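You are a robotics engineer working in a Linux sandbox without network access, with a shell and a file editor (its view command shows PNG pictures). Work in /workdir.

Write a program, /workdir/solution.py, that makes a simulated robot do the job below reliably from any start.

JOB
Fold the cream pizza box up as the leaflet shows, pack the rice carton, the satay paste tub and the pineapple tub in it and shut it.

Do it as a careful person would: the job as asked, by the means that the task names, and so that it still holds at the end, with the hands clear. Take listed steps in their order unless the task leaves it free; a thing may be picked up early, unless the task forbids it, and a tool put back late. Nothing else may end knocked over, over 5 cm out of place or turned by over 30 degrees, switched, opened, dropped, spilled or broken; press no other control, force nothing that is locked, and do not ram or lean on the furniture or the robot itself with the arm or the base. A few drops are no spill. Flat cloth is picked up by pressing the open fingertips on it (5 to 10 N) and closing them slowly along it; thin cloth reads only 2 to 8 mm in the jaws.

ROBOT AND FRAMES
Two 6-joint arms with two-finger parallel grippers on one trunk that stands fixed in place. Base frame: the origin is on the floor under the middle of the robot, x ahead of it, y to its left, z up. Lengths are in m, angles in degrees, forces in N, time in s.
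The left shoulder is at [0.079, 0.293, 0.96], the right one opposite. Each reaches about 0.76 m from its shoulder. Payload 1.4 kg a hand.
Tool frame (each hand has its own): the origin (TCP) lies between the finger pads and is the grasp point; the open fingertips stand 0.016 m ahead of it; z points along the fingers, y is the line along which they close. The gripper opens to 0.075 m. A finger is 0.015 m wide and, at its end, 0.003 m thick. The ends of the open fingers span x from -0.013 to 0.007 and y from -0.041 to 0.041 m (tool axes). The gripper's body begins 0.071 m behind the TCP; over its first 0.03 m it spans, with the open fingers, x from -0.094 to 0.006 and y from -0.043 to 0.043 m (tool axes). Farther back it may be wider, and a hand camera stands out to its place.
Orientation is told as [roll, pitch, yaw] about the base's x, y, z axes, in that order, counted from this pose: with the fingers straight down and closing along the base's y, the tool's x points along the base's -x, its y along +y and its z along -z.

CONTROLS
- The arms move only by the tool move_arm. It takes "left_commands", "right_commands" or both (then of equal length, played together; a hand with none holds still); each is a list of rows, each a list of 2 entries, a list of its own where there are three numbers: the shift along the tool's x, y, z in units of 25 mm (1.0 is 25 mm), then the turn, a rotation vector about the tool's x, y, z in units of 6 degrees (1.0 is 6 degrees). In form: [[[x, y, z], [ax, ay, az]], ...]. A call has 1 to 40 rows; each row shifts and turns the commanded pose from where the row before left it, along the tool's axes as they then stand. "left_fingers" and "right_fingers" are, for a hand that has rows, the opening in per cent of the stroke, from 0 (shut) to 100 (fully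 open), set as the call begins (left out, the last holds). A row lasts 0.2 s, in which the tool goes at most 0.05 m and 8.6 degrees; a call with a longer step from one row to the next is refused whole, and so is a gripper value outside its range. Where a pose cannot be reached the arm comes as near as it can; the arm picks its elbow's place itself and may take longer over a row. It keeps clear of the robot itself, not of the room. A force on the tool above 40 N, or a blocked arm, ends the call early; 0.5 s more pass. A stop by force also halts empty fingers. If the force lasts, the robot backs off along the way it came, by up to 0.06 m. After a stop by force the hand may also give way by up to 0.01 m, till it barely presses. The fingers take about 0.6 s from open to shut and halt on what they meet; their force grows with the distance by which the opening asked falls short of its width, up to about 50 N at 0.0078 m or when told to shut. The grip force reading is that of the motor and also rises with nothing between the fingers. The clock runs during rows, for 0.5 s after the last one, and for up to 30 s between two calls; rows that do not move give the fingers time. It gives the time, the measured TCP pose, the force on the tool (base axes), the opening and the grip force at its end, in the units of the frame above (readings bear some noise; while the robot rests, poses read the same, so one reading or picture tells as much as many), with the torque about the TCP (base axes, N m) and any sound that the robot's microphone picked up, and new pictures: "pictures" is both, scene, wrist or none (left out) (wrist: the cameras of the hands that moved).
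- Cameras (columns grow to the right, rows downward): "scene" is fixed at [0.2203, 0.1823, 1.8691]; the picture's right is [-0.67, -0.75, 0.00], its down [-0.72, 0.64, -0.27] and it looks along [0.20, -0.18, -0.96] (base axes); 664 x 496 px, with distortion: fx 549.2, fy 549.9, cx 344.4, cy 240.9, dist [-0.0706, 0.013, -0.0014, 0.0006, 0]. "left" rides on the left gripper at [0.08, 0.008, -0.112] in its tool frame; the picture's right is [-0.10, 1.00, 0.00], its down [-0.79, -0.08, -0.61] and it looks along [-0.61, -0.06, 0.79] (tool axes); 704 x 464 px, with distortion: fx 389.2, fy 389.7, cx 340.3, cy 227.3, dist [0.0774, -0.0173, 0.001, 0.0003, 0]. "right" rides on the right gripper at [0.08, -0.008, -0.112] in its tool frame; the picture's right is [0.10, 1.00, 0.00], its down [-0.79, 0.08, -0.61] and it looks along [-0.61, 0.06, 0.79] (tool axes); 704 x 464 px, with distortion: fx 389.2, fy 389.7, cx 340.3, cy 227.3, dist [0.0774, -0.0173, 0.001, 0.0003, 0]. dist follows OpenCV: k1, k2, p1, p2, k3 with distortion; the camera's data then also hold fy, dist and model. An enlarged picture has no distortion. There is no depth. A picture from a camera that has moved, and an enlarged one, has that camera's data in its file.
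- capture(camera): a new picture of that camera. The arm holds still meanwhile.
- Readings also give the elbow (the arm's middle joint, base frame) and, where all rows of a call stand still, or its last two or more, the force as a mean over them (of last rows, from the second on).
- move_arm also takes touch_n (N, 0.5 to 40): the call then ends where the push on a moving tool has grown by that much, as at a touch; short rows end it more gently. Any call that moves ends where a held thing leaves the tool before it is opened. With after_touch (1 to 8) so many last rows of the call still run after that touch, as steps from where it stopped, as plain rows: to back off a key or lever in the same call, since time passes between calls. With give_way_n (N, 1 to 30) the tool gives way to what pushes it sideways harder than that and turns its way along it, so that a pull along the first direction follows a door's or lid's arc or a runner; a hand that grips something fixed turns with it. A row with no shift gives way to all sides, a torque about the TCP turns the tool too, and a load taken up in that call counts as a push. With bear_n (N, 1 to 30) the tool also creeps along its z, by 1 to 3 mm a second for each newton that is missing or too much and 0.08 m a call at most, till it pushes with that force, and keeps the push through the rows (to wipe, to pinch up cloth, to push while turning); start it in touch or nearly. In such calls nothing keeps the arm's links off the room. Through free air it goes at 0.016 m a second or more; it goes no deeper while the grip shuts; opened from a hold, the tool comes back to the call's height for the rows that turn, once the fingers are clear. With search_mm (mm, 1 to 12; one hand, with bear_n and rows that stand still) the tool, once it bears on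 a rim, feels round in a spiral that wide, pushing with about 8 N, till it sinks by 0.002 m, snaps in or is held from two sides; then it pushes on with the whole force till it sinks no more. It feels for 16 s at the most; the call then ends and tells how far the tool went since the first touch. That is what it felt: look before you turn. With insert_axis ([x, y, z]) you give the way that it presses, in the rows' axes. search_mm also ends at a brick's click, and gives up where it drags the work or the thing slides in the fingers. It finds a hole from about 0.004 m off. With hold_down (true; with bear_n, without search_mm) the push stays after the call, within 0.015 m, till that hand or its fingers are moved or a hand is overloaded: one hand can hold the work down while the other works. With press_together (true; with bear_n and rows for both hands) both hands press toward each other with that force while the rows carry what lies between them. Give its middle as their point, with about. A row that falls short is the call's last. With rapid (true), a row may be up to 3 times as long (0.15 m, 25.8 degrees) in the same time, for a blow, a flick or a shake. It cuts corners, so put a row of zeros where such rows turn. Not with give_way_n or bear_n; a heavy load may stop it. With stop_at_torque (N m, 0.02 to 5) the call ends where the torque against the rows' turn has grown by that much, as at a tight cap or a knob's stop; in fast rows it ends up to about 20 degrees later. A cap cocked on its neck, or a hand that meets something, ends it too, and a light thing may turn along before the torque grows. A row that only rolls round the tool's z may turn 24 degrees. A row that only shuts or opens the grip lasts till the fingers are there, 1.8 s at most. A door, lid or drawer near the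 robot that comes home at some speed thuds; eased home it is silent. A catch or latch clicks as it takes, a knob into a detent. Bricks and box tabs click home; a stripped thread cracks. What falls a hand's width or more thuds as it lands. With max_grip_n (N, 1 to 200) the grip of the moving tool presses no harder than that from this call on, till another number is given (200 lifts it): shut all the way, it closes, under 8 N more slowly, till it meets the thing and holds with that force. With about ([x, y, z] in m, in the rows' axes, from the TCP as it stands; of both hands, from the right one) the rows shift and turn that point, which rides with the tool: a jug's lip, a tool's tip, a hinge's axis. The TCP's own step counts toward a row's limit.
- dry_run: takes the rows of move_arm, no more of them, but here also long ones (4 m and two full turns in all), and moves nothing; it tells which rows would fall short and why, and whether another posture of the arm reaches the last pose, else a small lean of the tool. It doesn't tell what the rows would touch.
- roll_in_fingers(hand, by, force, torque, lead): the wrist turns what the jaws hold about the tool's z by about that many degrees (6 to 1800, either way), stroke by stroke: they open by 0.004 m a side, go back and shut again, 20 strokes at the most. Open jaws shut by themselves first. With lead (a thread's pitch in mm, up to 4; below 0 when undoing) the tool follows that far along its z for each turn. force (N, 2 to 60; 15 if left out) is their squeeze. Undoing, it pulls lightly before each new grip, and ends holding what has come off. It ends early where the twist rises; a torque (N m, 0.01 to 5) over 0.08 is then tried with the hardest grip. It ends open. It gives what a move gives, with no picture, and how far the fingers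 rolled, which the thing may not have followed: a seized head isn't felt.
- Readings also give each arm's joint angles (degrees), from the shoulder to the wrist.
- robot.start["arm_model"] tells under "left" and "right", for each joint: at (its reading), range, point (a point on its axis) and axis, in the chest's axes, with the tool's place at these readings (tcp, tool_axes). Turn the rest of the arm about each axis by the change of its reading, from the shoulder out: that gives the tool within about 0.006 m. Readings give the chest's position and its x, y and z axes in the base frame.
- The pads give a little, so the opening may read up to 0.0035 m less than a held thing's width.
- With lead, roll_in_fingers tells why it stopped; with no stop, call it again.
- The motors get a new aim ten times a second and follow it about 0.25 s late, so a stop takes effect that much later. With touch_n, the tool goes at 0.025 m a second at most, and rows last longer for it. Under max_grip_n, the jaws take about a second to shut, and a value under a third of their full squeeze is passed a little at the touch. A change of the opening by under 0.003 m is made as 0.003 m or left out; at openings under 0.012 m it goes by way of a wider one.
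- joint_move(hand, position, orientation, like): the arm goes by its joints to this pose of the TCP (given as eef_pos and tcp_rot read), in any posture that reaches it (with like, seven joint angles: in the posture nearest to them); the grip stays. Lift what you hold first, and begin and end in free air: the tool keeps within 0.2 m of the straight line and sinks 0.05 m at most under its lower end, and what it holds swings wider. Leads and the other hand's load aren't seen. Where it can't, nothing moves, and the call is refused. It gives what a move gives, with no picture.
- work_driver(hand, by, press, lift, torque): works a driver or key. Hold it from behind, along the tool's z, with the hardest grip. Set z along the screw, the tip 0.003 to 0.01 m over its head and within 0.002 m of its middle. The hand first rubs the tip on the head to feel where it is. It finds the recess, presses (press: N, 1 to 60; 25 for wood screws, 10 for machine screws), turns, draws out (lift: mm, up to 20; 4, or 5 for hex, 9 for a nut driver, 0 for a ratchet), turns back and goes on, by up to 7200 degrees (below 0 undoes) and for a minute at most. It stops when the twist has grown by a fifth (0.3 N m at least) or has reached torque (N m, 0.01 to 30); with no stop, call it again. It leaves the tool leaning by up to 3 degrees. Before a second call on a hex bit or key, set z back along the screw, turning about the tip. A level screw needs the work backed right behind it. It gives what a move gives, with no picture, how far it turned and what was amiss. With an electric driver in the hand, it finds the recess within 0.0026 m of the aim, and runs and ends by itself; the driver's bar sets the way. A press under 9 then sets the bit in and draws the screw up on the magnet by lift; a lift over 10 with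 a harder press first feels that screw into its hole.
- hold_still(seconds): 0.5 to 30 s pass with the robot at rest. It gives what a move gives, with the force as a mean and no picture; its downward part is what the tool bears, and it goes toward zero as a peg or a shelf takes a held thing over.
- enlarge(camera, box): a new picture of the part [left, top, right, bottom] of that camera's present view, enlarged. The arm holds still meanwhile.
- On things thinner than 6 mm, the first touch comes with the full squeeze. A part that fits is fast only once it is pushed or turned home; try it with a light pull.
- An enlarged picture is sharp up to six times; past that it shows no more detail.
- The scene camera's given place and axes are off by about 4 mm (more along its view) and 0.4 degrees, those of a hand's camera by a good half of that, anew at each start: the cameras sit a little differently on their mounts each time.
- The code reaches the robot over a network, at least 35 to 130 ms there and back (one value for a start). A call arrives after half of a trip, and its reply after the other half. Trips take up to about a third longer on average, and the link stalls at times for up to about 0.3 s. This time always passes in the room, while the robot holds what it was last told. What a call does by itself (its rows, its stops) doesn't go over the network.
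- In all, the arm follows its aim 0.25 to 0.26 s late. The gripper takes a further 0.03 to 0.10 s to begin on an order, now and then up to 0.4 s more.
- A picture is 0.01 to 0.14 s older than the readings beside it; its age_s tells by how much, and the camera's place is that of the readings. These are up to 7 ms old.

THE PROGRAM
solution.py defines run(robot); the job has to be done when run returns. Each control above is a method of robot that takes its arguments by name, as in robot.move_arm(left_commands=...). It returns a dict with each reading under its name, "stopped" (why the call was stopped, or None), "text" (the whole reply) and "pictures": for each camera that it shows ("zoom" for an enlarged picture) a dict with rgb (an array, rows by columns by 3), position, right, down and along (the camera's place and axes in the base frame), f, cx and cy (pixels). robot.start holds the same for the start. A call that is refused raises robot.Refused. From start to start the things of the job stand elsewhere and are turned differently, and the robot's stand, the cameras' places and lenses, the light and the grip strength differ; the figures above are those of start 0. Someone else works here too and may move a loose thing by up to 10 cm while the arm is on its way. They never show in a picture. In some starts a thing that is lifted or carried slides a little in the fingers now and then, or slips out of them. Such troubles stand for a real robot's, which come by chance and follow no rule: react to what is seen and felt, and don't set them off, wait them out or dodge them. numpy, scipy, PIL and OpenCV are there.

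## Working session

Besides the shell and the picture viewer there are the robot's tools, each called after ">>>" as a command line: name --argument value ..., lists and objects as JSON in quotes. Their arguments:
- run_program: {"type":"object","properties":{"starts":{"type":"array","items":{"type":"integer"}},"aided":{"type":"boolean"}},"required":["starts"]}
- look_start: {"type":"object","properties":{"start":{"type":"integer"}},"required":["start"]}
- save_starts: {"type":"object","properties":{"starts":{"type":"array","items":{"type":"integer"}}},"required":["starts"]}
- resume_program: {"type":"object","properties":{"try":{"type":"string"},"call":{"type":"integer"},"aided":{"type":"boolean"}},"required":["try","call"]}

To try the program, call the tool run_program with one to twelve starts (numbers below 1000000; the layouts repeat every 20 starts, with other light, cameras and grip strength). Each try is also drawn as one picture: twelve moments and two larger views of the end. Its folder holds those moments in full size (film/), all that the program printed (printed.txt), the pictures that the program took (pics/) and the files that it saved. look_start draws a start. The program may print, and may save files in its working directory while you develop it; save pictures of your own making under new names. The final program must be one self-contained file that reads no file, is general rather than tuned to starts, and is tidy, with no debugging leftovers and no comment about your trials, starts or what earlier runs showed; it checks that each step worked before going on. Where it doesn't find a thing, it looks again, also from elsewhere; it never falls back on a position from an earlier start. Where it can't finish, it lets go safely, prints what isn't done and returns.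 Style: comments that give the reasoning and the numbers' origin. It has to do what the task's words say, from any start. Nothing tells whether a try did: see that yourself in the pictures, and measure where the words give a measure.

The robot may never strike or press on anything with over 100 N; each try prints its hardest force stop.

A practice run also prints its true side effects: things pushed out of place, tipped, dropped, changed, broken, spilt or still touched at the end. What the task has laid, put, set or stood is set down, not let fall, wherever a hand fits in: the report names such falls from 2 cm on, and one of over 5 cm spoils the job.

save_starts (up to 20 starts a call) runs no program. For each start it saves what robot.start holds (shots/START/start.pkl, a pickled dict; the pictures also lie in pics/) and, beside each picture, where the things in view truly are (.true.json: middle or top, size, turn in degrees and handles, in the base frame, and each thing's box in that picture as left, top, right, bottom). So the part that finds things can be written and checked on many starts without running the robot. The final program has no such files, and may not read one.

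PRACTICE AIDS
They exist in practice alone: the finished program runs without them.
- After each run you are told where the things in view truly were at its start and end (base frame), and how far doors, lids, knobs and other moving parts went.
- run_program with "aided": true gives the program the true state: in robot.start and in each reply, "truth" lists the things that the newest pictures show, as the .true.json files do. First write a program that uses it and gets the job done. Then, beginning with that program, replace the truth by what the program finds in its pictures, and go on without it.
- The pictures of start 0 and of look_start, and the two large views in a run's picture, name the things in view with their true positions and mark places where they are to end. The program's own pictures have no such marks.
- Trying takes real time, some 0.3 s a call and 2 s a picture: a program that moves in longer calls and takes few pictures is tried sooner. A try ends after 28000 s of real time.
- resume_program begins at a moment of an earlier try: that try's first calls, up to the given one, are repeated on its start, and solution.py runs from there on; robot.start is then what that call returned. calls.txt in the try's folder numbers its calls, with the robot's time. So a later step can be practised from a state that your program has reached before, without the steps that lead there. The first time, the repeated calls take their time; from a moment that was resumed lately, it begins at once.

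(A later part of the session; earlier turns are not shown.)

>>> run_program --starts '[0,3,6,8,9,4,7,10]' --aided true

```text
start 0: the program ran to its end; ended at 1383 s after 883 calls; force stops 0; side effects: none; picture: runs/102_start0/film.png
truly, at the start (base frame, m): cream pizza box middle [0.525, 0.201, 0.742], turned 5.0 degrees; rice carton middle [0.539, -0.101, 0.764], turned -34.0 degrees; cream pizza box inside top [0.525, 0.203, 0.743], turned 5.0 degrees; satay paste tub middle [0.441, -0.244, 0.765], turned -34.0 degrees; pineapple tub middle [0.489, -0.174, 0.765], turned -34.0 degrees; cream pizza box left side middle [0.422, 0.191, 0.742], turned to -0.0 degrees (shut 90.0, open 0.0); cream pizza box left front ear middle [0.432, 0.08, 0.742], turned to 0.0 degrees (shut 90.0, open 0.0); cream pizza box left back ear middle [0.412, 0.3, 0.742], turned to -0.0 degrees (shut 90.0, open 0.0); cream pizza box front wall middle [0.535, 0.092, 0.742], turned to -0.0 degrees (shut 90.0, open 0.0); cream pizza box back wall middle [0.515, 0.31, 0.742], turned to -0.0 degrees (shut 90.0, open 0.0); cream pizza box wall top middle [0.538, 0.066, 0.742], turned to 0.0 degrees (shut 90.0, open 0.0); cream pizza box left lid wing middle [0.411, 0.408, 0.741], turned to 0.0 degrees (shut 90.0, open 0.0); cream pizza box inner wall middle [0.54, 0.041, 0.742], turned to 0.0 degrees (shut 90.0, open 0.0); cream pizza box lid middle [0.506, 0.413, 0.741], turned to 0.0 degrees (shut 90.0, open 0.0); cream pizza box right side middle [0.629, 0.211, 0.742], turned to -0.0 degrees (shut 90.0, open 0.0); cream pizza box right front ear middle [0.639, 0.099, 0.742], turned to 0.0 degrees (shut 90.0, open 0.0)
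truly, at the end (base frame, m): cream pizza box middle [0.406, 0.054, 0.741], turned 17.0 degrees; cream pizza box inside top [0.406, 0.056, 0.743], turned 17.0 degrees; cream pizza box back wall middle [0.381, 0.138, 0.764], turned to 87.3 degrees (shut 90.0, open 0.0); cream pizza box left back ear middle [0.328, 0.118, 0.764], turned to 89.6 degrees (shut 90.0, open 0.0); cream pizza box right back ear middle [0.436, 0.15, 0.764], turned to 89.6 degrees (shut 90.0, open 0.0); rice kit board middle [0.489, -0.174, 0.744], turned -34.0 degrees; cream pizza box lid middle [0.404, 0.061, 0.785], turned to 93.5 degrees (shut 90.0, open 0.0); cream pizza box left lid wing middle [0.331, 0.036, 0.768], turned to 88.5 degrees (shut 90.0, open 0.0); cream pizza box left side middle [0.328, 0.03, 0.764], turned to 89.6 degrees (shut 90.0, open 0.0)
truly, parts that move: cream pizza box left side turns from 90 (shut) to 0 (open) degrees: -0 at the start, -0 to 160.7 on the way, 89.6 at the end; cream pizza box left front ear turns from 90 (shut) to 0 (open) degrees: 0 at the start, -78.3 to 136 on the way, 89.6 at the end; cream pizza box left back ear turns from 90 (shut) to 0 (open) degrees: -0 at the start, -78.3 to 154.2 on the way, 89.6 at the end; cream pizza box front wall turns from 90 (shut) to 0 (open) degrees: -0 at the start, -0 to 93.2 on the way, 89.3 at the end; cream pizza box back wall turns from 90 (shut) to 0 (open) degrees: -0 at the start, -0.1 to 90.6 on the way, 87.3 at the end; cream pizza box wall top turns from 90 (shut) to 0 (open) degrees: 0 at the start, 0 to 98.5 on the way, 88.5 at the end; cream pizza box left lid wing turns from 90 (shut) to 0 (open) degrees: 0 at the start, 0 to 163.2 on the way, 88.5 at the end; cream pizza box inner wall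 turns from 90 (shut) to 0 (open) degrees: 0 at the start, 0 to 103.8 on the way, 90.6 at the end

start 3: the program ran to its end; ended at 896 s after 648 calls; force stops 0; side effects: none; picture: runs/102_start3/film.png
truly, at the start (base frame, m): cream pizza box middle [0.443, 0.187, 0.742], turned -1.0 degrees; rice carton middle [0.367, -0.111, 0.764], turned 86.0 degrees; cream pizza box inside top [0.443, 0.189, 0.743], turned -1.0 degrees; satay paste tub middle [0.54, -0.123, 0.765], turned 86.0 degrees; pineapple tub middle [0.455, -0.117, 0.765], turned 86.0 degrees; cream pizza box left side middle [0.339, 0.189, 0.742], turned to -0.0 degrees (shut 90.0, open 0.0); cream pizza box left front ear middle [0.337, 0.077, 0.742], turned to -0.0 degrees (shut 90.0, open 0.0); rice kit board middle [0.455, -0.117, 0.744], turned 86.0 degrees; cream pizza box front wall middle [0.441, 0.078, 0.742], turned to -0.0 degrees (shut 90.0, open 0.0); cream pizza box wall top middle [0.441, 0.052, 0.742], turned to 0.0 degrees (shut 90.0, open 0.0); cream pizza box left back ear middle [0.341, 0.298, 0.742], turned to -0.0 degrees (shut 90.0, open 0.0); cream pizza box inner wall middle [0.44, 0.026, 0.742], turned to 0.0 degrees (shut 90.0, open 0.0); cream pizza box back wall middle [0.445, 0.296, 0.742], turned to -0.0 degrees (shut 90.0, open 0.0); cream pizza box right side middle [0.547, 0.185, 0.742], turned to -0.0 degrees (shut 90.0, open 0.0); cream pizza box right front ear middle [0.545, 0.073, 0.742], turned to -0.0 degrees (shut 90.0, open 0.0); cream pizza box left lid wing middle [0.353, 0.405, 0.741], turned to 0.0 degrees (shut 90.0, open 0.0)
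truly, at the end (base frame, m): cream pizza box middle [0.404, 0.171, 0.741], turned 6.0 degrees; rice carton middle [0.367, -0.111, 0.764], turned 86.0 degrees; cream pizza box inside top [0.404, 0.173, 0.743], turned 6.0 degrees; satay paste tub middle [0.54, -0.123, 0.765], turned 86.0 degrees; pineapple tub middle [0.455, -0.117, 0.765], turned 86.0 degrees; cream pizza box inner wall middle [0.416, 0.065, 0.805], turned to 1.5 degrees (shut 90.0, open 0.0); cream pizza box left back ear middle [0.339, 0.248, 0.764], turned to 88.6 degrees (shut 90.0, open 0.0); cream pizza box wall top middle [0.416, 0.058, 0.78], turned to 53.2 degrees (shut 90.0, open 0.0); cream pizza box left lid wing middle [0.287, 0.376, 0.742], turned to 0.9 degrees (shut 90.0, open 0.0); cream pizza box back wall middle [0.392, 0.28, 0.742], turned to 0.1 degrees (shut 90.0, open 0.0); cream pizza box lid middle [0.381, 0.383, 0.742], turned to -0.1 degrees (shut 90.0, open 0.0); cream pizza box front wall middle [0.415, 0.071, 0.759], turned to 51.8 degrees (shut 90.0, open 0.0); cream pizza box left front ear middle [0.36, 0.082, 0.764], turned to 89.6 degrees (shut 90.0, open 0.0); cream pizza box right front ear middle [0.473, 0.095, 0.771], turned to 91.4 degrees (shut 90.0, open 0.0); cream pizza box left side middle [0.323, 0.162, 0.764], turned to 89.5 degrees (shut 90.0, open 0.0); cream pizza box right back ear middle [0.458, 0.259, 0.77], turned to 93.0 degrees (shut 90.0, open 0.0)
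truly, parts that move: cream pizza box left side turns from 90 (shut) to 0 (open) degrees: -0 at the start, -0.1 to 160.7 on the way, 89.5 at the end; cream pizza box left front ear turns from 90 (shut) to 0 (open) degrees: -0 at the start, -78.1 to 152.9 on the way, 89.6 at the end; cream pizza box front wall turns from 90 (shut) to 0 (open) degrees: -0 at the start, -0 to 91.3 on the way, 51.8 at the end; cream pizza box wall top turns from 90 (shut) to 0 (open) degrees: 0 at the start, 0 to 93.1 on the way, 53.2 at the end; cream pizza box left back ear turns from 90 (shut) to 0 (open) degrees: -0 at the start, -78.1 to 152.4 on the way, 88.6 at the end; cream pizza box inner wall turns from 90 (shut) to 0 (open) degrees: 0 at the start, 0 to 13.3 on the way, 1.5 at the end; cream pizza box back wall turns from 90 (shut) to 0 (open) degrees: -0 at the start, -0.2 to 16.5 on the way, 0.1 at the end; cream pizza box right side turns from 90 (shut) to 0 (open) degrees: -0 at the start, -0 to 135.2 on the way, 75 at the end

start 6: the program ran to its end; ended at 1612 s after 1019 calls; force stops 1, the hardest at 40 N; side effects: kit box left dust is still touched; picture: runs/102_start6/film.png
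truly, at the start (base frame, m): cream pizza box middle [0.266, 0.206, 0.742], turned 28.0 degrees; rice carton middle [0.287, -0.173, 0.764], turned 139.0 degrees; cream pizza box inside top [0.266, 0.207, 0.743], turned 28.0 degrees; satay paste tub middle [0.399, -0.042, 0.765], turned 139.0 degrees; pineapple tub middle [0.344, -0.106, 0.765], turned 139.0 degrees; cream pizza box right side middle [0.358, 0.255, 0.742], turned to -0.0 degrees (shut 90.0, open 0.0); cream pizza box right front ear middle [0.411, 0.156, 0.742], turned to 0.0 degrees (shut 90.0, open 0.0); cream pizza box front wall middle [0.318, 0.109, 0.742], turned to -0.0 degrees (shut 90.0, open 0.0); cream pizza box wall top middle [0.33, 0.086, 0.742], turned to 0.0 degrees (shut 90.0, open 0.0); cream pizza box inner wall middle [0.342, 0.064, 0.742], turned to 0.0 degrees (shut 90.0, open 0.0); cream pizza box right back ear middle [0.307, 0.35, 0.742], turned to -0.0 degrees (shut 90.0, open 0.0); cream pizza box back wall middle [0.215, 0.302, 0.742], turned to -0.0 degrees (shut 90.0, open 0.0); cream pizza box left side middle [0.175, 0.157, 0.742], turned to -0.0 degrees (shut 90.0, open 0.0); cream pizza box left front ear middle [0.227, 0.058, 0.742], turned to 0.0 degrees (shut 90.0, open 0.0); pizza box leaflet middle [0.605, 0.032, 0.873], turned -88.0 degrees; cream pizza box right lid wing middle [0.248, 0.441, 0.741], turned to 0.0 degrees (shut 90.0, open 0.0)
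truly, at the end (base frame, m): cream pizza box middle [0.384, 0.17, 0.741], turned 44.0 degrees; rice carton middle [0.287, -0.173, 0.764], turned 139.0 degrees; cream pizza box inside top [0.383, 0.171, 0.743], turned 44.0 degrees; satay paste tub middle [0.399, -0.042, 0.765], turned 139.0 degrees; pineapple tub middle [0.344, -0.106, 0.765], turned 139.0 degrees; cream pizza box lid flap middle [0.211, 0.349, 0.899], turned to -6.6 degrees (shut 90.0, open 0.0); cream pizza box lid middle [0.26, 0.298, 0.83], turned to 1.6 degrees (shut 90.0, open 0.0); cream pizza box right lid wing middle [0.323, 0.344, 0.844], turned to 87.8 degrees (shut 90.0, open 0.0); cream pizza box left lid wing middle [0.191, 0.233, 0.832], turned to 1.6 degrees (shut 90.0, open 0.0); cream pizza box left front ear middle [0.404, 0.074, 0.764], turned to 89.6 degrees (shut 90.0, open 0.0); cream pizza box wall top middle [0.442, 0.11, 0.787], turned to 81.2 degrees (shut 90.0, open 0.0); cream pizza box left side middle [0.325, 0.114, 0.764], turned to 90.6 degrees (shut 90.0, open 0.0); cream pizza box inner wall middle [0.439, 0.113, 0.765], turned to 97.8 degrees (shut 90.0, open 0.0); cream pizza box front wall middle [0.444, 0.108, 0.764], turned to 89.4 degrees (shut 90.0, open 0.0); cream pizza box back wall middle [0.312, 0.244, 0.757], turned to 43.2 degrees (shut 90.0, open 0.0); cream pizza box right front ear middle [0.48, 0.147, 0.765], turned to 89.6 degrees (shut 90.0, open 0.0)
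truly, parts that move: cream pizza box right side turns from 90 (shut) to 0 (open) degrees: -0 at the start, -0 to 140.7 on the way, 88.8 at the end; cream pizza box right front ear turns from 90 (shut) to 0 (open) degrees: 0 at the start, -13 to 144.1 on the way, 89.6 at the end; cream pizza box front wall turns from 90 (shut) to 0 (open) degrees: -0 at the start, -3.7 to 91 on the way, 89.4 at the end; cream pizza box wall top turns from 90 (shut) to 0 (open) degrees: 0 at the start, 0 to 98.1 on the way, 81.2 at the end; cream pizza box inner wall turns from 90 (shut) to 0 (open) degrees: 0 at the start, 0 to 110 on the way, 97.8 at the end; cream pizza box right back ear turns from 90 (shut) to 0 (open) degrees: -0 at the start, -12.9 to 154.7 on the way, 89.4 at the end; cream pizza box back wall turns from 90 (shut) to 0 (open) degrees: -0 at the start, -0.1 to 90.6 on the way, 43.2 at the end; cream pizza box left side turns from 90 (shut) to 0 (open) degrees: -0 at the start, -0 to 160.8 on the way, 90.6 at the end
finding the blank and what lies round it: the hands do not see the blank where it was thought to be
locking the front wall: stopped in row 2 (right hand): the force on the tool passed its limit at 40 N (the readings are from after the stop); the commanded pose is now the measured one
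folding the wing+: there is no place for the tray where the arms can do it
folding the wing-: the tray cannot be taken there
folding the wing-: the two hands find no room
folding the wing-: the two hands find no room
folding the wing-: the two hands find no room

start 8: the program ran to its end; ended at 1312 s after 900 calls; force stops 0; side effects: none; picture: runs/102_start8/film.png
truly, at the start (base frame, m): cream pizza box middle [0.403, 0.192, 0.742], turned 30.0 degrees; rice carton middle [0.385, -0.222, 0.764], turned 156.0 degrees; cream pizza box inside top [0.402, 0.193, 0.743], turned 30.0 degrees; satay paste tub middle [0.456, -0.064, 0.765], turned 156.0 degrees; pineapple tub middle [0.421, -0.142, 0.765], turned 156.0 degrees; cream pizza box left side middle [0.313, 0.139, 0.742], turned to -0.0 degrees (shut 90.0, open 0.0); cream pizza box left front ear middle [0.369, 0.043, 0.742], turned to -0.0 degrees (shut 90.0, open 0.0); cream pizza box left back ear middle [0.258, 0.233, 0.742], turned to -0.0 degrees (shut 90.0, open 0.0); cream pizza box front wall middle [0.458, 0.097, 0.742], turned to -0.0 degrees (shut 90.0, open 0.0); cream pizza box wall top middle [0.471, 0.075, 0.742], turned to 0.0 degrees (shut 90.0, open 0.0); cream pizza box back wall middle [0.348, 0.286, 0.742], turned to -0.0 degrees (shut 90.0, open 0.0); cream pizza box inner wall middle [0.484, 0.053, 0.742], turned to 0.0 degrees (shut 90.0, open 0.0); cream pizza box right side middle [0.493, 0.244, 0.742], turned to -0.0 degrees (shut 90.0, open 0.0); cream pizza box left lid wing middle [0.213, 0.331, 0.741], turned to 0.0 degrees (shut 90.0, open 0.0); cream pizza box right front ear middle [0.549, 0.147, 0.742], turned to -0.0 degrees (shut 90.0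, open 0.0); cream pizza box right back ear middle [0.438, 0.338, 0.742], turned to -0.0 degrees (shut 90.0, open 0.0)
truly, at the end (base frame, m): cream pizza box middle [0.385, 0.104, 0.741], turned 17.0 degrees; cream pizza box inside top [0.385, 0.105, 0.743], turned 17.0 degrees; cream pizza box back wall middle [0.359, 0.188, 0.764], turned to 87.6 degrees (shut 90.0, open 0.0); cream pizza box left back ear middle [0.307, 0.167, 0.764], turned to 90.0 degrees (shut 90.0, open 0.0); cream pizza box lid middle [0.383, 0.11, 0.785], turned to 93.7 degrees (shut 90.0, open 0.0); cream pizza box left lid wing middle [0.31, 0.085, 0.767], turned to 88.0 degrees (shut 90.0, open 0.0); rice kit board middle [0.421, -0.142, 0.744], turned 156.0 degrees; cream pizza box left side middle [0.307, 0.08, 0.764], turned to 90.4 degrees (shut 90.0, open 0.0); cream pizza box right lid wing middle [0.458, 0.131, 0.767], turned to 88.1 degrees (shut 90.0, open 0.0); cream pizza box right side middle [0.463, 0.128, 0.764], turned to 89.5 degrees (shut 90.0, open 0.0)
truly, parts that move: cream pizza box left side turns from 90 (shut) to 0 (open) degrees: -0 at the start, -0 to 160.9 on the way, 90.4 at the end; cream pizza box left front ear turns from 90 (shut) to 0 (open) degrees: -0 at the start, -78.8 to 136.8 on the way, 89.6 at the end; cream pizza box left back ear turns from 90 (shut) to 0 (open) degrees: -0 at the start, -78.7 to 155.5 on the way, 90 at the end; cream pizza box front wall turns from 90 (shut) to 0 (open) degrees: -0 at the start, -0 to 92.2 on the way, 89.4 at the end; cream pizza box wall top turns from 90 (shut) to 0 (open) degrees: 0 at the start, 0 to 98.7 on the way, 82.7 at the end; cream pizza box back wall turns from 90 (shut) to 0 (open) degrees: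 -0 at the start, -0.1 to 90.6 on the way, 87.6 at the end; cream pizza box inner wall turns from 90 (shut) to 0 (open) degrees: 0 at the start, 0 to 110.8 on the way, 96.3 at the end; cream pizza box right side turns from 90 (shut) to 0 (open) degrees: -0 at the start, -0 to 142.2 on the way, 89.5 at the end

start 9: the program ran to its end; ended at 1396 s after 942 calls; force stops 0; side effects: none; picture: runs/102_start9/film.png
truly, at the start (base frame, m): cream pizza box middle [0.286, 0.176, 0.742], turned -17.0 degrees; rice carton middle [0.231, -0.244, 0.764], turned 132.0 degrees; cream pizza box inside top [0.287, 0.178, 0.743], turned -17.0 degrees; satay paste tub middle [0.359, -0.127, 0.765], turned 132.0 degrees; pineapple tub middle [0.296, -0.184, 0.765], turned 132.0 degrees; cream pizza box front wall middle [0.253, 0.072, 0.742], turned to -0.0 degrees (shut 90.0, open 0.0); cream pizza box right front ear middle [0.352, 0.038, 0.742], turned to -0.0 degrees (shut 90.0, open 0.0); cream pizza box wall top middle [0.246, 0.047, 0.742], turned to 0.0 degrees (shut 90.0, open 0.0); cream pizza box right side middle [0.385, 0.145, 0.742], turned to -0.0 degrees (shut 90.0, open 0.0); rice kit board middle [0.296, -0.184, 0.744], turned 132.0 degrees; cream pizza box inner wall middle [0.238, 0.023, 0.742], turned to 0.0 degrees (shut 90.0, open 0.0); cream pizza box left side middle [0.187, 0.207, 0.742], turned to -0.0 degrees (shut 90.0, open 0.0); cream pizza box right back ear middle [0.418, 0.249, 0.742], turned to -0.0 degrees (shut 90.0, open 0.0); cream pizza box back wall middle [0.319, 0.28, 0.742], turned to -0.0 degrees (shut 90.0, open 0.0); cream pizza box left back ear middle [0.219, 0.311, 0.742], turned to -0.0 degrees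 (shut 90.0, open 0.0); pizza box leaflet middle [0.642, 0.109, 0.873], turned -107.0 degrees
truly, at the end (base frame, m): cream pizza box middle [0.385, 0.079, 0.741], turned 17.0 degrees; cream pizza box inside top [0.385, 0.081, 0.743], turned 17.0 degrees; rice kit board middle [0.296, -0.184, 0.744], turned 133.0 degrees; cream pizza box back wall middle [0.36, 0.163, 0.764], turned to 87.4 degrees (shut 90.0, open 0.0); cream pizza box left back ear middle [0.307, 0.142, 0.764], turned to 90.2 degrees (shut 90.0, open 0.0); cream pizza box lid middle [0.383, 0.086, 0.786], turned to 92.7 degrees (shut 90.0, open 0.0); cream pizza box left lid wing middle [0.31, 0.06, 0.769], turned to 87.9 degrees (shut 90.0, open 0.0); cream pizza box left side middle [0.307, 0.055, 0.764], turned to 90.2 degrees (shut 90.0, open 0.0); cream pizza box right lid wing middle [0.458, 0.105, 0.769], turned to 88.4 degrees (shut 90.0, open 0.0); cream pizza box right side middle [0.463, 0.103, 0.764], turned to 89.5 degrees (shut 90.0, open 0.0)
truly, parts that move: cream pizza box front wall turns from 90 (shut) to 0 (open) degrees: -0 at the start, -0.2 to 93.8 on the way, 89.4 at the end; cream pizza box right front ear turns from 90 (shut) to 0 (open) degrees: -0 at the start, -14.4 to 149.6 on the way, 89.6 at the end; cream pizza box wall top turns from 90 (shut) to 0 (open) degrees: 0 at the start, 0 to 98.6 on the way, 83.5 at the end; cream pizza box right side turns from 90 (shut) to 0 (open) degrees: -0 at the start, -0 to 141.3 on the way, 89.5 at the end; cream pizza box inner wall turns from 90 (shut) to 0 (open) degrees: 0 at the start, 0 to 102 on the way, 95.5 at the end; cream pizza box left side turns from 90 (shut) to 0 (open) degrees: -0 at the start, -0 to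 159.9 on the way, 90.2 at the end; cream pizza box right back ear turns from 90 (shut) to 0 (open) degrees: -0 at the start, -14.3 to 158.5 on the way, 91.2 at the end; cream pizza box back wall turns from 90 (shut) to 0 (open) degrees: -0 at the start, -0.1 to 90.6 on the way, 87.4 at the end

start 4: the program ran to its end; ended at 1324 s after 879 calls; force stops 0; side effects: none; picture: runs/102_start4/film.png
truly, at the start (base frame, m): cream pizza box middle [0.346, 0.159, 0.742], turned -25.0 degrees; rice carton middle [0.408, -0.165, 0.764], turned -75.0 degrees; cream pizza box inside top [0.346, 0.16, 0.743], turned -25.0 degrees; satay paste tub middle [0.241, -0.21, 0.765], turned -75.0 degrees; pineapple tub middle [0.323, -0.188, 0.765], turned -75.0 degrees; cream pizza box front wall middle [0.3, 0.059, 0.742], turned to -0.0 degrees (shut 90.0, open 0.0); cream pizza box wall top middle [0.29, 0.036, 0.742], turned to 0.0 degrees (shut 90.0, open 0.0); cream pizza box inner wall middle [0.279, 0.013, 0.742], turned to 0.0 degrees (shut 90.0, open 0.0); cream pizza box left front ear middle [0.205, 0.1, 0.742], turned to 0.0 degrees (shut 90.0, open 0.0); rice kit board middle [0.323, -0.188, 0.744], turned -75.0 degrees; cream pizza box left side middle [0.251, 0.202, 0.742], turned to -0.0 degrees (shut 90.0, open 0.0); cream pizza box right front ear middle [0.394, 0.014, 0.742], turned to 0.0 degrees (shut 90.0, open 0.0); cream pizza box right side middle [0.441, 0.116, 0.742], turned to -0.0 degrees (shut 90.0, open 0.0); cream pizza box back wall middle [0.391, 0.258, 0.742], turned to -0.0 degrees (shut 90.0, open 0.0); cream pizza box left back ear middle [0.296, 0.301, 0.742], turned to -0.0 degrees (shut 90.0, open 0.0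); cream pizza box right back ear middle [0.485, 0.215, 0.742], turned to -0.0 degrees (shut 90.0, open 0.0)
truly, at the end (base frame, m): cream pizza box middle [0.389, 0.054, 0.741], turned 8.0 degrees; cream pizza box inside top [0.389, 0.056, 0.743], turned 8.0 degrees; cream pizza box left back ear middle [0.322, 0.128, 0.764], turned to 90.1 degrees (shut 90.0, open 0.0); cream pizza box back wall middle [0.376, 0.141, 0.764], turned to 87.6 degrees (shut 90.0, open 0.0); cream pizza box lid middle [0.388, 0.061, 0.784], turned to 93.8 degrees (shut 90.0, open 0.0); cream pizza box left lid wing middle [0.312, 0.047, 0.767], turned to 88.1 degrees (shut 90.0, open 0.0); cream pizza box left side middle [0.309, 0.042, 0.764], turned to 90.7 degrees (shut 90.0, open 0.0)
truly, parts that move: cream pizza box front wall turns from 90 (shut) to 0 (open) degrees: -0 at the start, -3.7 to 91.2 on the way, 89.4 at the end; cream pizza box wall top turns from 90 (shut) to 0 (open) degrees: 0 at the start, 0 to 98.6 on the way, 88.1 at the end; cream pizza box inner wall turns from 90 (shut) to 0 (open) degrees: 0 at the start, 0 to 111 on the way, 91 at the end; cream pizza box left front ear turns from 90 (shut) to 0 (open) degrees: 0 at the start, -78.4 to 155.1 on the way, 89.6 at the end; cream pizza box left side turns from 90 (shut) to 0 (open) degrees: -0 at the start, -0 to 160.7 on the way, 90.7 at the end; cream pizza box right front ear turns from 90 (shut) to 0 (open) degrees: 0 at the start, -27.9 to 143.7 on the way, 89.6 at the end; cream pizza box right side turns from 90 (shut) to 0 (open) degrees: -0 at the start, -0 to 146.7 on the way, 89.4 at the end; cream pizza box back wall turns from 90 (shut) to 0 (open) degrees: -0 at the start, -0.3 to 90.6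 on the way, 87.6 at the end

start 7: the program ran to its end; ended at 1413 s after 952 calls; force stops 1, the hardest at 40 N; side effects: none; picture: runs/102_start7/film.png
truly, at the start (base frame, m): cream pizza box middle [0.481, 0.209, 0.742], turned 27.0 degrees; rice carton middle [0.487, -0.199, 0.764], turned -138.0 degrees; cream pizza box inside top [0.48, 0.21, 0.743], turned 27.0 degrees; satay paste tub middle [0.371, -0.071, 0.765], turned -138.0 degrees; pineapple tub middle [0.428, -0.134, 0.765], turned -138.0 degrees; rice kit board middle [0.428, -0.134, 0.744], turned -138.0 degrees; cream pizza box left back ear middle [0.339, 0.259, 0.742], turned to -0.0 degrees (shut 90.0, open 0.0); cream pizza box left side middle [0.388, 0.162, 0.742], turned to -0.0 degrees (shut 90.0, open 0.0); cream pizza box left front ear middle [0.439, 0.062, 0.742], turned to -0.0 degrees (shut 90.0, open 0.0); cream pizza box left lid wing middle [0.3, 0.359, 0.741], turned to 0.0 degrees (shut 90.0, open 0.0); cream pizza box back wall middle [0.432, 0.306, 0.742], turned to -0.0 degrees (shut 90.0, open 0.0); cream pizza box lid middle [0.385, 0.399, 0.741], turned to 0.0 degrees (shut 90.0, open 0.0); cream pizza box front wall middle [0.53, 0.111, 0.742], turned to -0.0 degrees (shut 90.0, open 0.0); cream pizza box inner wall middle [0.553, 0.065, 0.742], turned to 0.0 degrees (shut 90.0, open 0.0); cream pizza box wall top middle [0.542, 0.088, 0.742], turned to 0.0 degrees (shut 90.0, open 0.0); cream pizza box right back ear middle [0.525, 0.353, 0.742], turned to -0.0 degrees (shut 90.0, open 0.0)
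truly, at the end (base frame, m): cream pizza box middle [0.402, 0.117, 0.741], turned 17.0 degrees; cream pizza box inside top [0.401, 0.118, 0.743], turned 17.0 degrees; cream pizza box left back ear middle [0.323, 0.18, 0.764], turned to 89.5 degrees (shut 90.0, open 0.0); cream pizza box back wall middle [0.375, 0.2, 0.764], turned to 87.3 degrees (shut 90.0, open 0.0); rice kit board middle [0.428, -0.134, 0.744], turned -138.0 degrees; cream pizza box lid middle [0.4, 0.124, 0.785], turned to 93.8 degrees (shut 90.0, open 0.0)
truly, parts that move: cream pizza box left back ear turns from 90 (shut) to 0 (open) degrees: -0 at the start, -78.5 to 157.1 on the way, 89.5 at the end; cream pizza box left side turns from 90 (shut) to 0 (open) degrees: -0 at the start, -0 to 160.8 on the way, 90.4 at the end; cream pizza box left front ear turns from 90 (shut) to 0 (open) degrees: -0 at the start, -78.6 to 139.2 on the way, 89.6 at the end; cream pizza box left lid wing turns from 90 (shut) to 0 (open) degrees: 0 at the start, 0 to 161.9 on the way, 88 at the end; cream pizza box back wall turns from 90 (shut) to 0 (open) degrees: -0 at the start, -0.1 to 90.6 on the way, 87.3 at the end; cream pizza box lid turns from 90 (shut) to 0 (open) degrees: 0 at the start, -1.6 to 93.8 on the way, 93.8 at the end; cream pizza box front wall turns from 90 (shut) to 0 (open) degrees: -0 at the start, -0 to 92.3 on the way, 89.4 at the end; cream pizza box inner wall turns from 90 (shut) to 0 (open) degrees: 0 at the start, 0 to 109.2 on the way, 97.9 at the end
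folding the side+: an arm fell short of its way
locking the front wall: stopped in row 2 (right hand): the force on the tool passed its limit at 40 N (the readings are from after the stop); the commanded pose is now the measured one

start 10: the program ran to its end; ended at 1258 s after 841 calls; force stops 0; side effects: none; picture: runs/102_start10/film.png
truly, at the start (base frame, m): cream pizza box middle [0.329, 0.077, 0.742], turned 18.0 degrees; rice carton middle [0.454, -0.315, 0.764], turned -145.0 degrees; cream pizza box inside top [0.328, 0.078, 0.743], turned 18.0 degrees; satay paste tub middle [0.355, -0.173, 0.765], turned -145.0 degrees; pineapple tub middle [0.404, -0.243, 0.765], turned -145.0 degrees; cream pizza box left side middle [0.23, 0.044, 0.742], turned to -0.0 degrees (shut 90.0, open 0.0); cream pizza box left front ear middle [0.265, -0.062, 0.742], turned to -0.0 degrees (shut 90.0, open 0.0); cream pizza box front wall middle [0.363, -0.027, 0.742], turned to -0.0 degrees (shut 90.0, open 0.0); rice kit board middle [0.404, -0.243, 0.744], turned -145.0 degrees; cream pizza box wall top middle [0.371, -0.052, 0.742], turned to 0.0 degrees (shut 90.0, open 0.0); cream pizza box inner wall middle [0.379, -0.076, 0.742], turned to 0.0 degrees (shut 90.0, open 0.0); cream pizza box left back ear middle [0.196, 0.147, 0.742], turned to -0.0 degrees (shut 90.0, open 0.0); cream pizza box back wall middle [0.294, 0.18, 0.742], turned to -0.0 degrees (shut 90.0, open 0.0); cream pizza box right side middle [0.428, 0.109, 0.742], turned to -0.0 degrees (shut 90.0, open 0.0); cream pizza box right front ear middle [0.462, 0.003, 0.742], turned to -0.0 degrees (shut 90.0, open 0.0); cream pizza box right back ear middle [0.393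, 0.212, 0.742], turned to -0.0 degrees (shut 90.0, open 0.0)
truly, at the end (base frame, m): cream pizza box middle [0.392, 0.054, 0.741], turned 17.0 degrees; rice kit board middle [0.404, -0.243, 0.744], turned -145.0 degrees; cream pizza box left front ear middle [0.366, -0.041, 0.764], turned to 89.6 degrees (shut 90.0, open 0.0)
truly, parts that move: cream pizza box left side turns from 90 (shut) to 0 (open) degrees: -0 at the start, -0 to 160.6 on the way, 90.6 at the end; cream pizza box left front ear turns from 90 (shut) to 0 (open) degrees: -0 at the start, -77.9 to 148.4 on the way, 89.6 at the end; cream pizza box front wall turns from 90 (shut) to 0 (open) degrees: -0 at the start, -4.9 to 91.4 on the way, 89.4 at the end; cream pizza box wall top turns from 90 (shut) to 0 (open) degrees: 0 at the start, 0 to 98.5 on the way, 85.4 at the end; cream pizza box inner wall turns from 90 (shut) to 0 (open) degrees: 0 at the start, 0 to 109.1 on the way, 93.6 at the end; cream pizza box left back ear turns from 90 (shut) to 0 (open) degrees: -0 at the start, -77.8 to 157.5 on the way, 90 at the end; cream pizza box back wall turns from 90 (shut) to 0 (open) degrees: -0 at the start, -0.1 to 90.6 on the way, 87.2 at the end; cream pizza box right side turns from 90 (shut) to 0 (open) degrees: -0 at the start, -0 to 138.8 on the way, 89.5 at the end
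```

```bash
cd /workdir; for s in 3 6 7 10; do echo == $s; grep -E '!!|END|Error' runs/102_start$s/log.txt | cut -c1-220; done; tail -30 runs/102_start3/log.txt | cut -c1-220; cat runs/102_start3/printed.txt | tail
```

```text
== 3
[648 896] END real 1164 cpu 105 mem 343 true [0.392 0.17  6.097 0.   ] F52 T53 I2 s-90 fe-90 be-89 s+75 fe+91 be+93
== 6
[41 87] !! finding the blank and what lies round it: the hands do not see the blank where it was thought to be
[730 1086] !! locking the front wall: stopped in row 2 (right hand): the force on the tool passed its limit at 40 N (the readings are from after the stop); the commanded pose is now the measured one
[828 1239] !! folding the wing+: there is no place for the tray where the arms can do it
[885 1346] !! folding the wing-: the tray cannot be taken there
[925 1415] !! folding the wing-: the two hands find no room
[963 1490] !! folding the wing-: the two hands find no room
[1003 1576] !! folding the wing-: the two hands find no room
[1019 1612] END real 2370 cpu 271 mem 356 true [ 0.383  0.171 44.052  0.   ] F89 T81 I98 B43 L2 fl-7 s-91 fe-90 be-91 w-2 s+89 fe+90 be+89 w+88
== 7
[223 384] !! folding the side+: an arm fell short of its way
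[655 962] !! locking the front wall: stopped in row 2 (right hand): the force on the tool passed its limit at 40 N (the readings are from after the stop); the commanded pose is now the measured one
[952 1413] END real 2036 cpu 158 mem 344 true [ 0.4    0.115 17.59   0.   ] F89 T81 I98 B87 L94 fl86 s-90 fe-90 be-90 w-88 s+90 fe+90 be+90 w+89
== 10
[841 1258] END real 1684 cpu 138 mem 347 true [ 0.388  0.055 17.085  0.   ] F89 T85 I94 B87 L93 fl87 s-91 fe-90 be-90 w-88 s+90 fe+90 be+90 w+88
[440 655]   true [0.393 0.171 6.097 0.   ] F24 s-88 fe-87 be-89 s+68 fe+90 be+93 | err 0.5 -2.7 -0.1 -0.0  cpu 0.8
[440 655] curl_front mem 284
[444 663]   true [0.393 0.171 6.212 0.   ] F24 s-88 fe-87 be-89 s+68 fe+90 be+93 | err -0.7 -2.9 -0.3 -0.1 B+4 L-4 cpu 0.4
[478 706]   true [0.392 0.17  6.249 0.   ] F51 T53 I2 s-90 fe-89 be-89 s+75 fe+91 be+93 | err 0.7 -0.4 -0.2 -0.3 B+3 L-3 s--3 cpu 1.4
[478 706] lock_front mem 284
[482 711]   true [0.392 0.17  6.249 0.   ] F51 T53 I2 s-90 fe-89 be-89 s+75 fe+91 be+93 | err -0.3 -1.6 -0.3 -0.0  cpu 0.4
[521 753]   true [0.392 0.17  6.097 0.   ] F52 T53 s-90 fe-90 be-89 s+75 fe+91 be+93 | err 0.9 -2.5 -0.1 -0.5 s--3 fe-+4 cpu 2.1
[521 753] lock_front mem 284
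[524 760]   true [0.392 0.17  6.249 0.   ] F52 T53 s-90 fe-90 be-89 s+75 fe+91 be+93 | err 0.3 -1.9 -0.3 -0.4 s--4 fe-+5 cpu 0.4
[563 801]   true [0.392 0.17  6.418 0.   ] F52 T53 s-90 fe-90 be-89 s+75 fe+92 be+93 | err 1.0 -1.8 -0.5 -0.3 T+4 I-3 fe-+4 cpu 2.2
[563 801] lock_front mem 284
[567 808]   true [0.392 0.17  6.418 0.   ] F52 T53 s-90 fe-90 be-89 s+75 fe+92 be+93 | err 0.3 -2.0 -0.3 -0.2 F-3 T+6 fe-+4 cpu 0.4
[606 848]   true [0.392 0.17  6.097 0.   ] F52 T53 s-90 fe-90 be-89 s+75 fe+92 be+93 | err 0.7 -0.5 -0.1 -0.5 T+5 I-3 s--3 fe-+6 cpu 2.2
[606 848] lock_front mem 284
[610 855]   true [0.392 0.17  6.418 0.   ] F52 T53 s-90 fe-90 be-89 s+75 fe+92 be+93 | err 0.6 -1.6 -0.1 -0.2 F-4 T+7 fe-+5 cpu 0.4
[648 896]   true [0.392 0.17  6.097 0.   ] F52 T53 I2 s-90 fe-90 be-89 s+75 fe+91 be+93 | err 1.0 -1.1 0.1 -0.3 T+5 I+53 fe-+6 cpu 2.1
[648 896] Traceback (most recent call last):
  File "solution.py", line 3027, in run
    save(bench); log('STAGE',STAGES[H.stage].__name__); STAGES[H.stage](bench)
                                                        ~~~~~~~~~~~~~~~^^^^^^^
  File "solution.py", line 2831, in fold_tray
    insist(bench, 'locking the front wall', lambda: lock_front(bench), lambda: bench.rig.clicks >= 2,
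    ~~~~~~^^^^^^^^^^^^^^^^^^^^^^^^^^^^^^^^^^^^^^^^^^^^^^^^^^^^^^^^^^^^^^^^^^^^^^^^^^^^^^^^^^^^^^^^^^^
           lambda: bench.rig.clicks >= 1)       # each of the two tabs clicks home
           ^^^^^^^^^^^^^^^^^^^^^^^^^^^^^^
  File "solution.py", line 2797, in insist
    raise GiveUp(what)
<run_path>.GiveUp: locking the front wall

[648 896] END real 1164 cpu 105 mem 343 true [0.392 0.17  6.097 0.   ] F52 T53 I2 s-90 fe-90 be-89 s+75 fe+91 be+93
```

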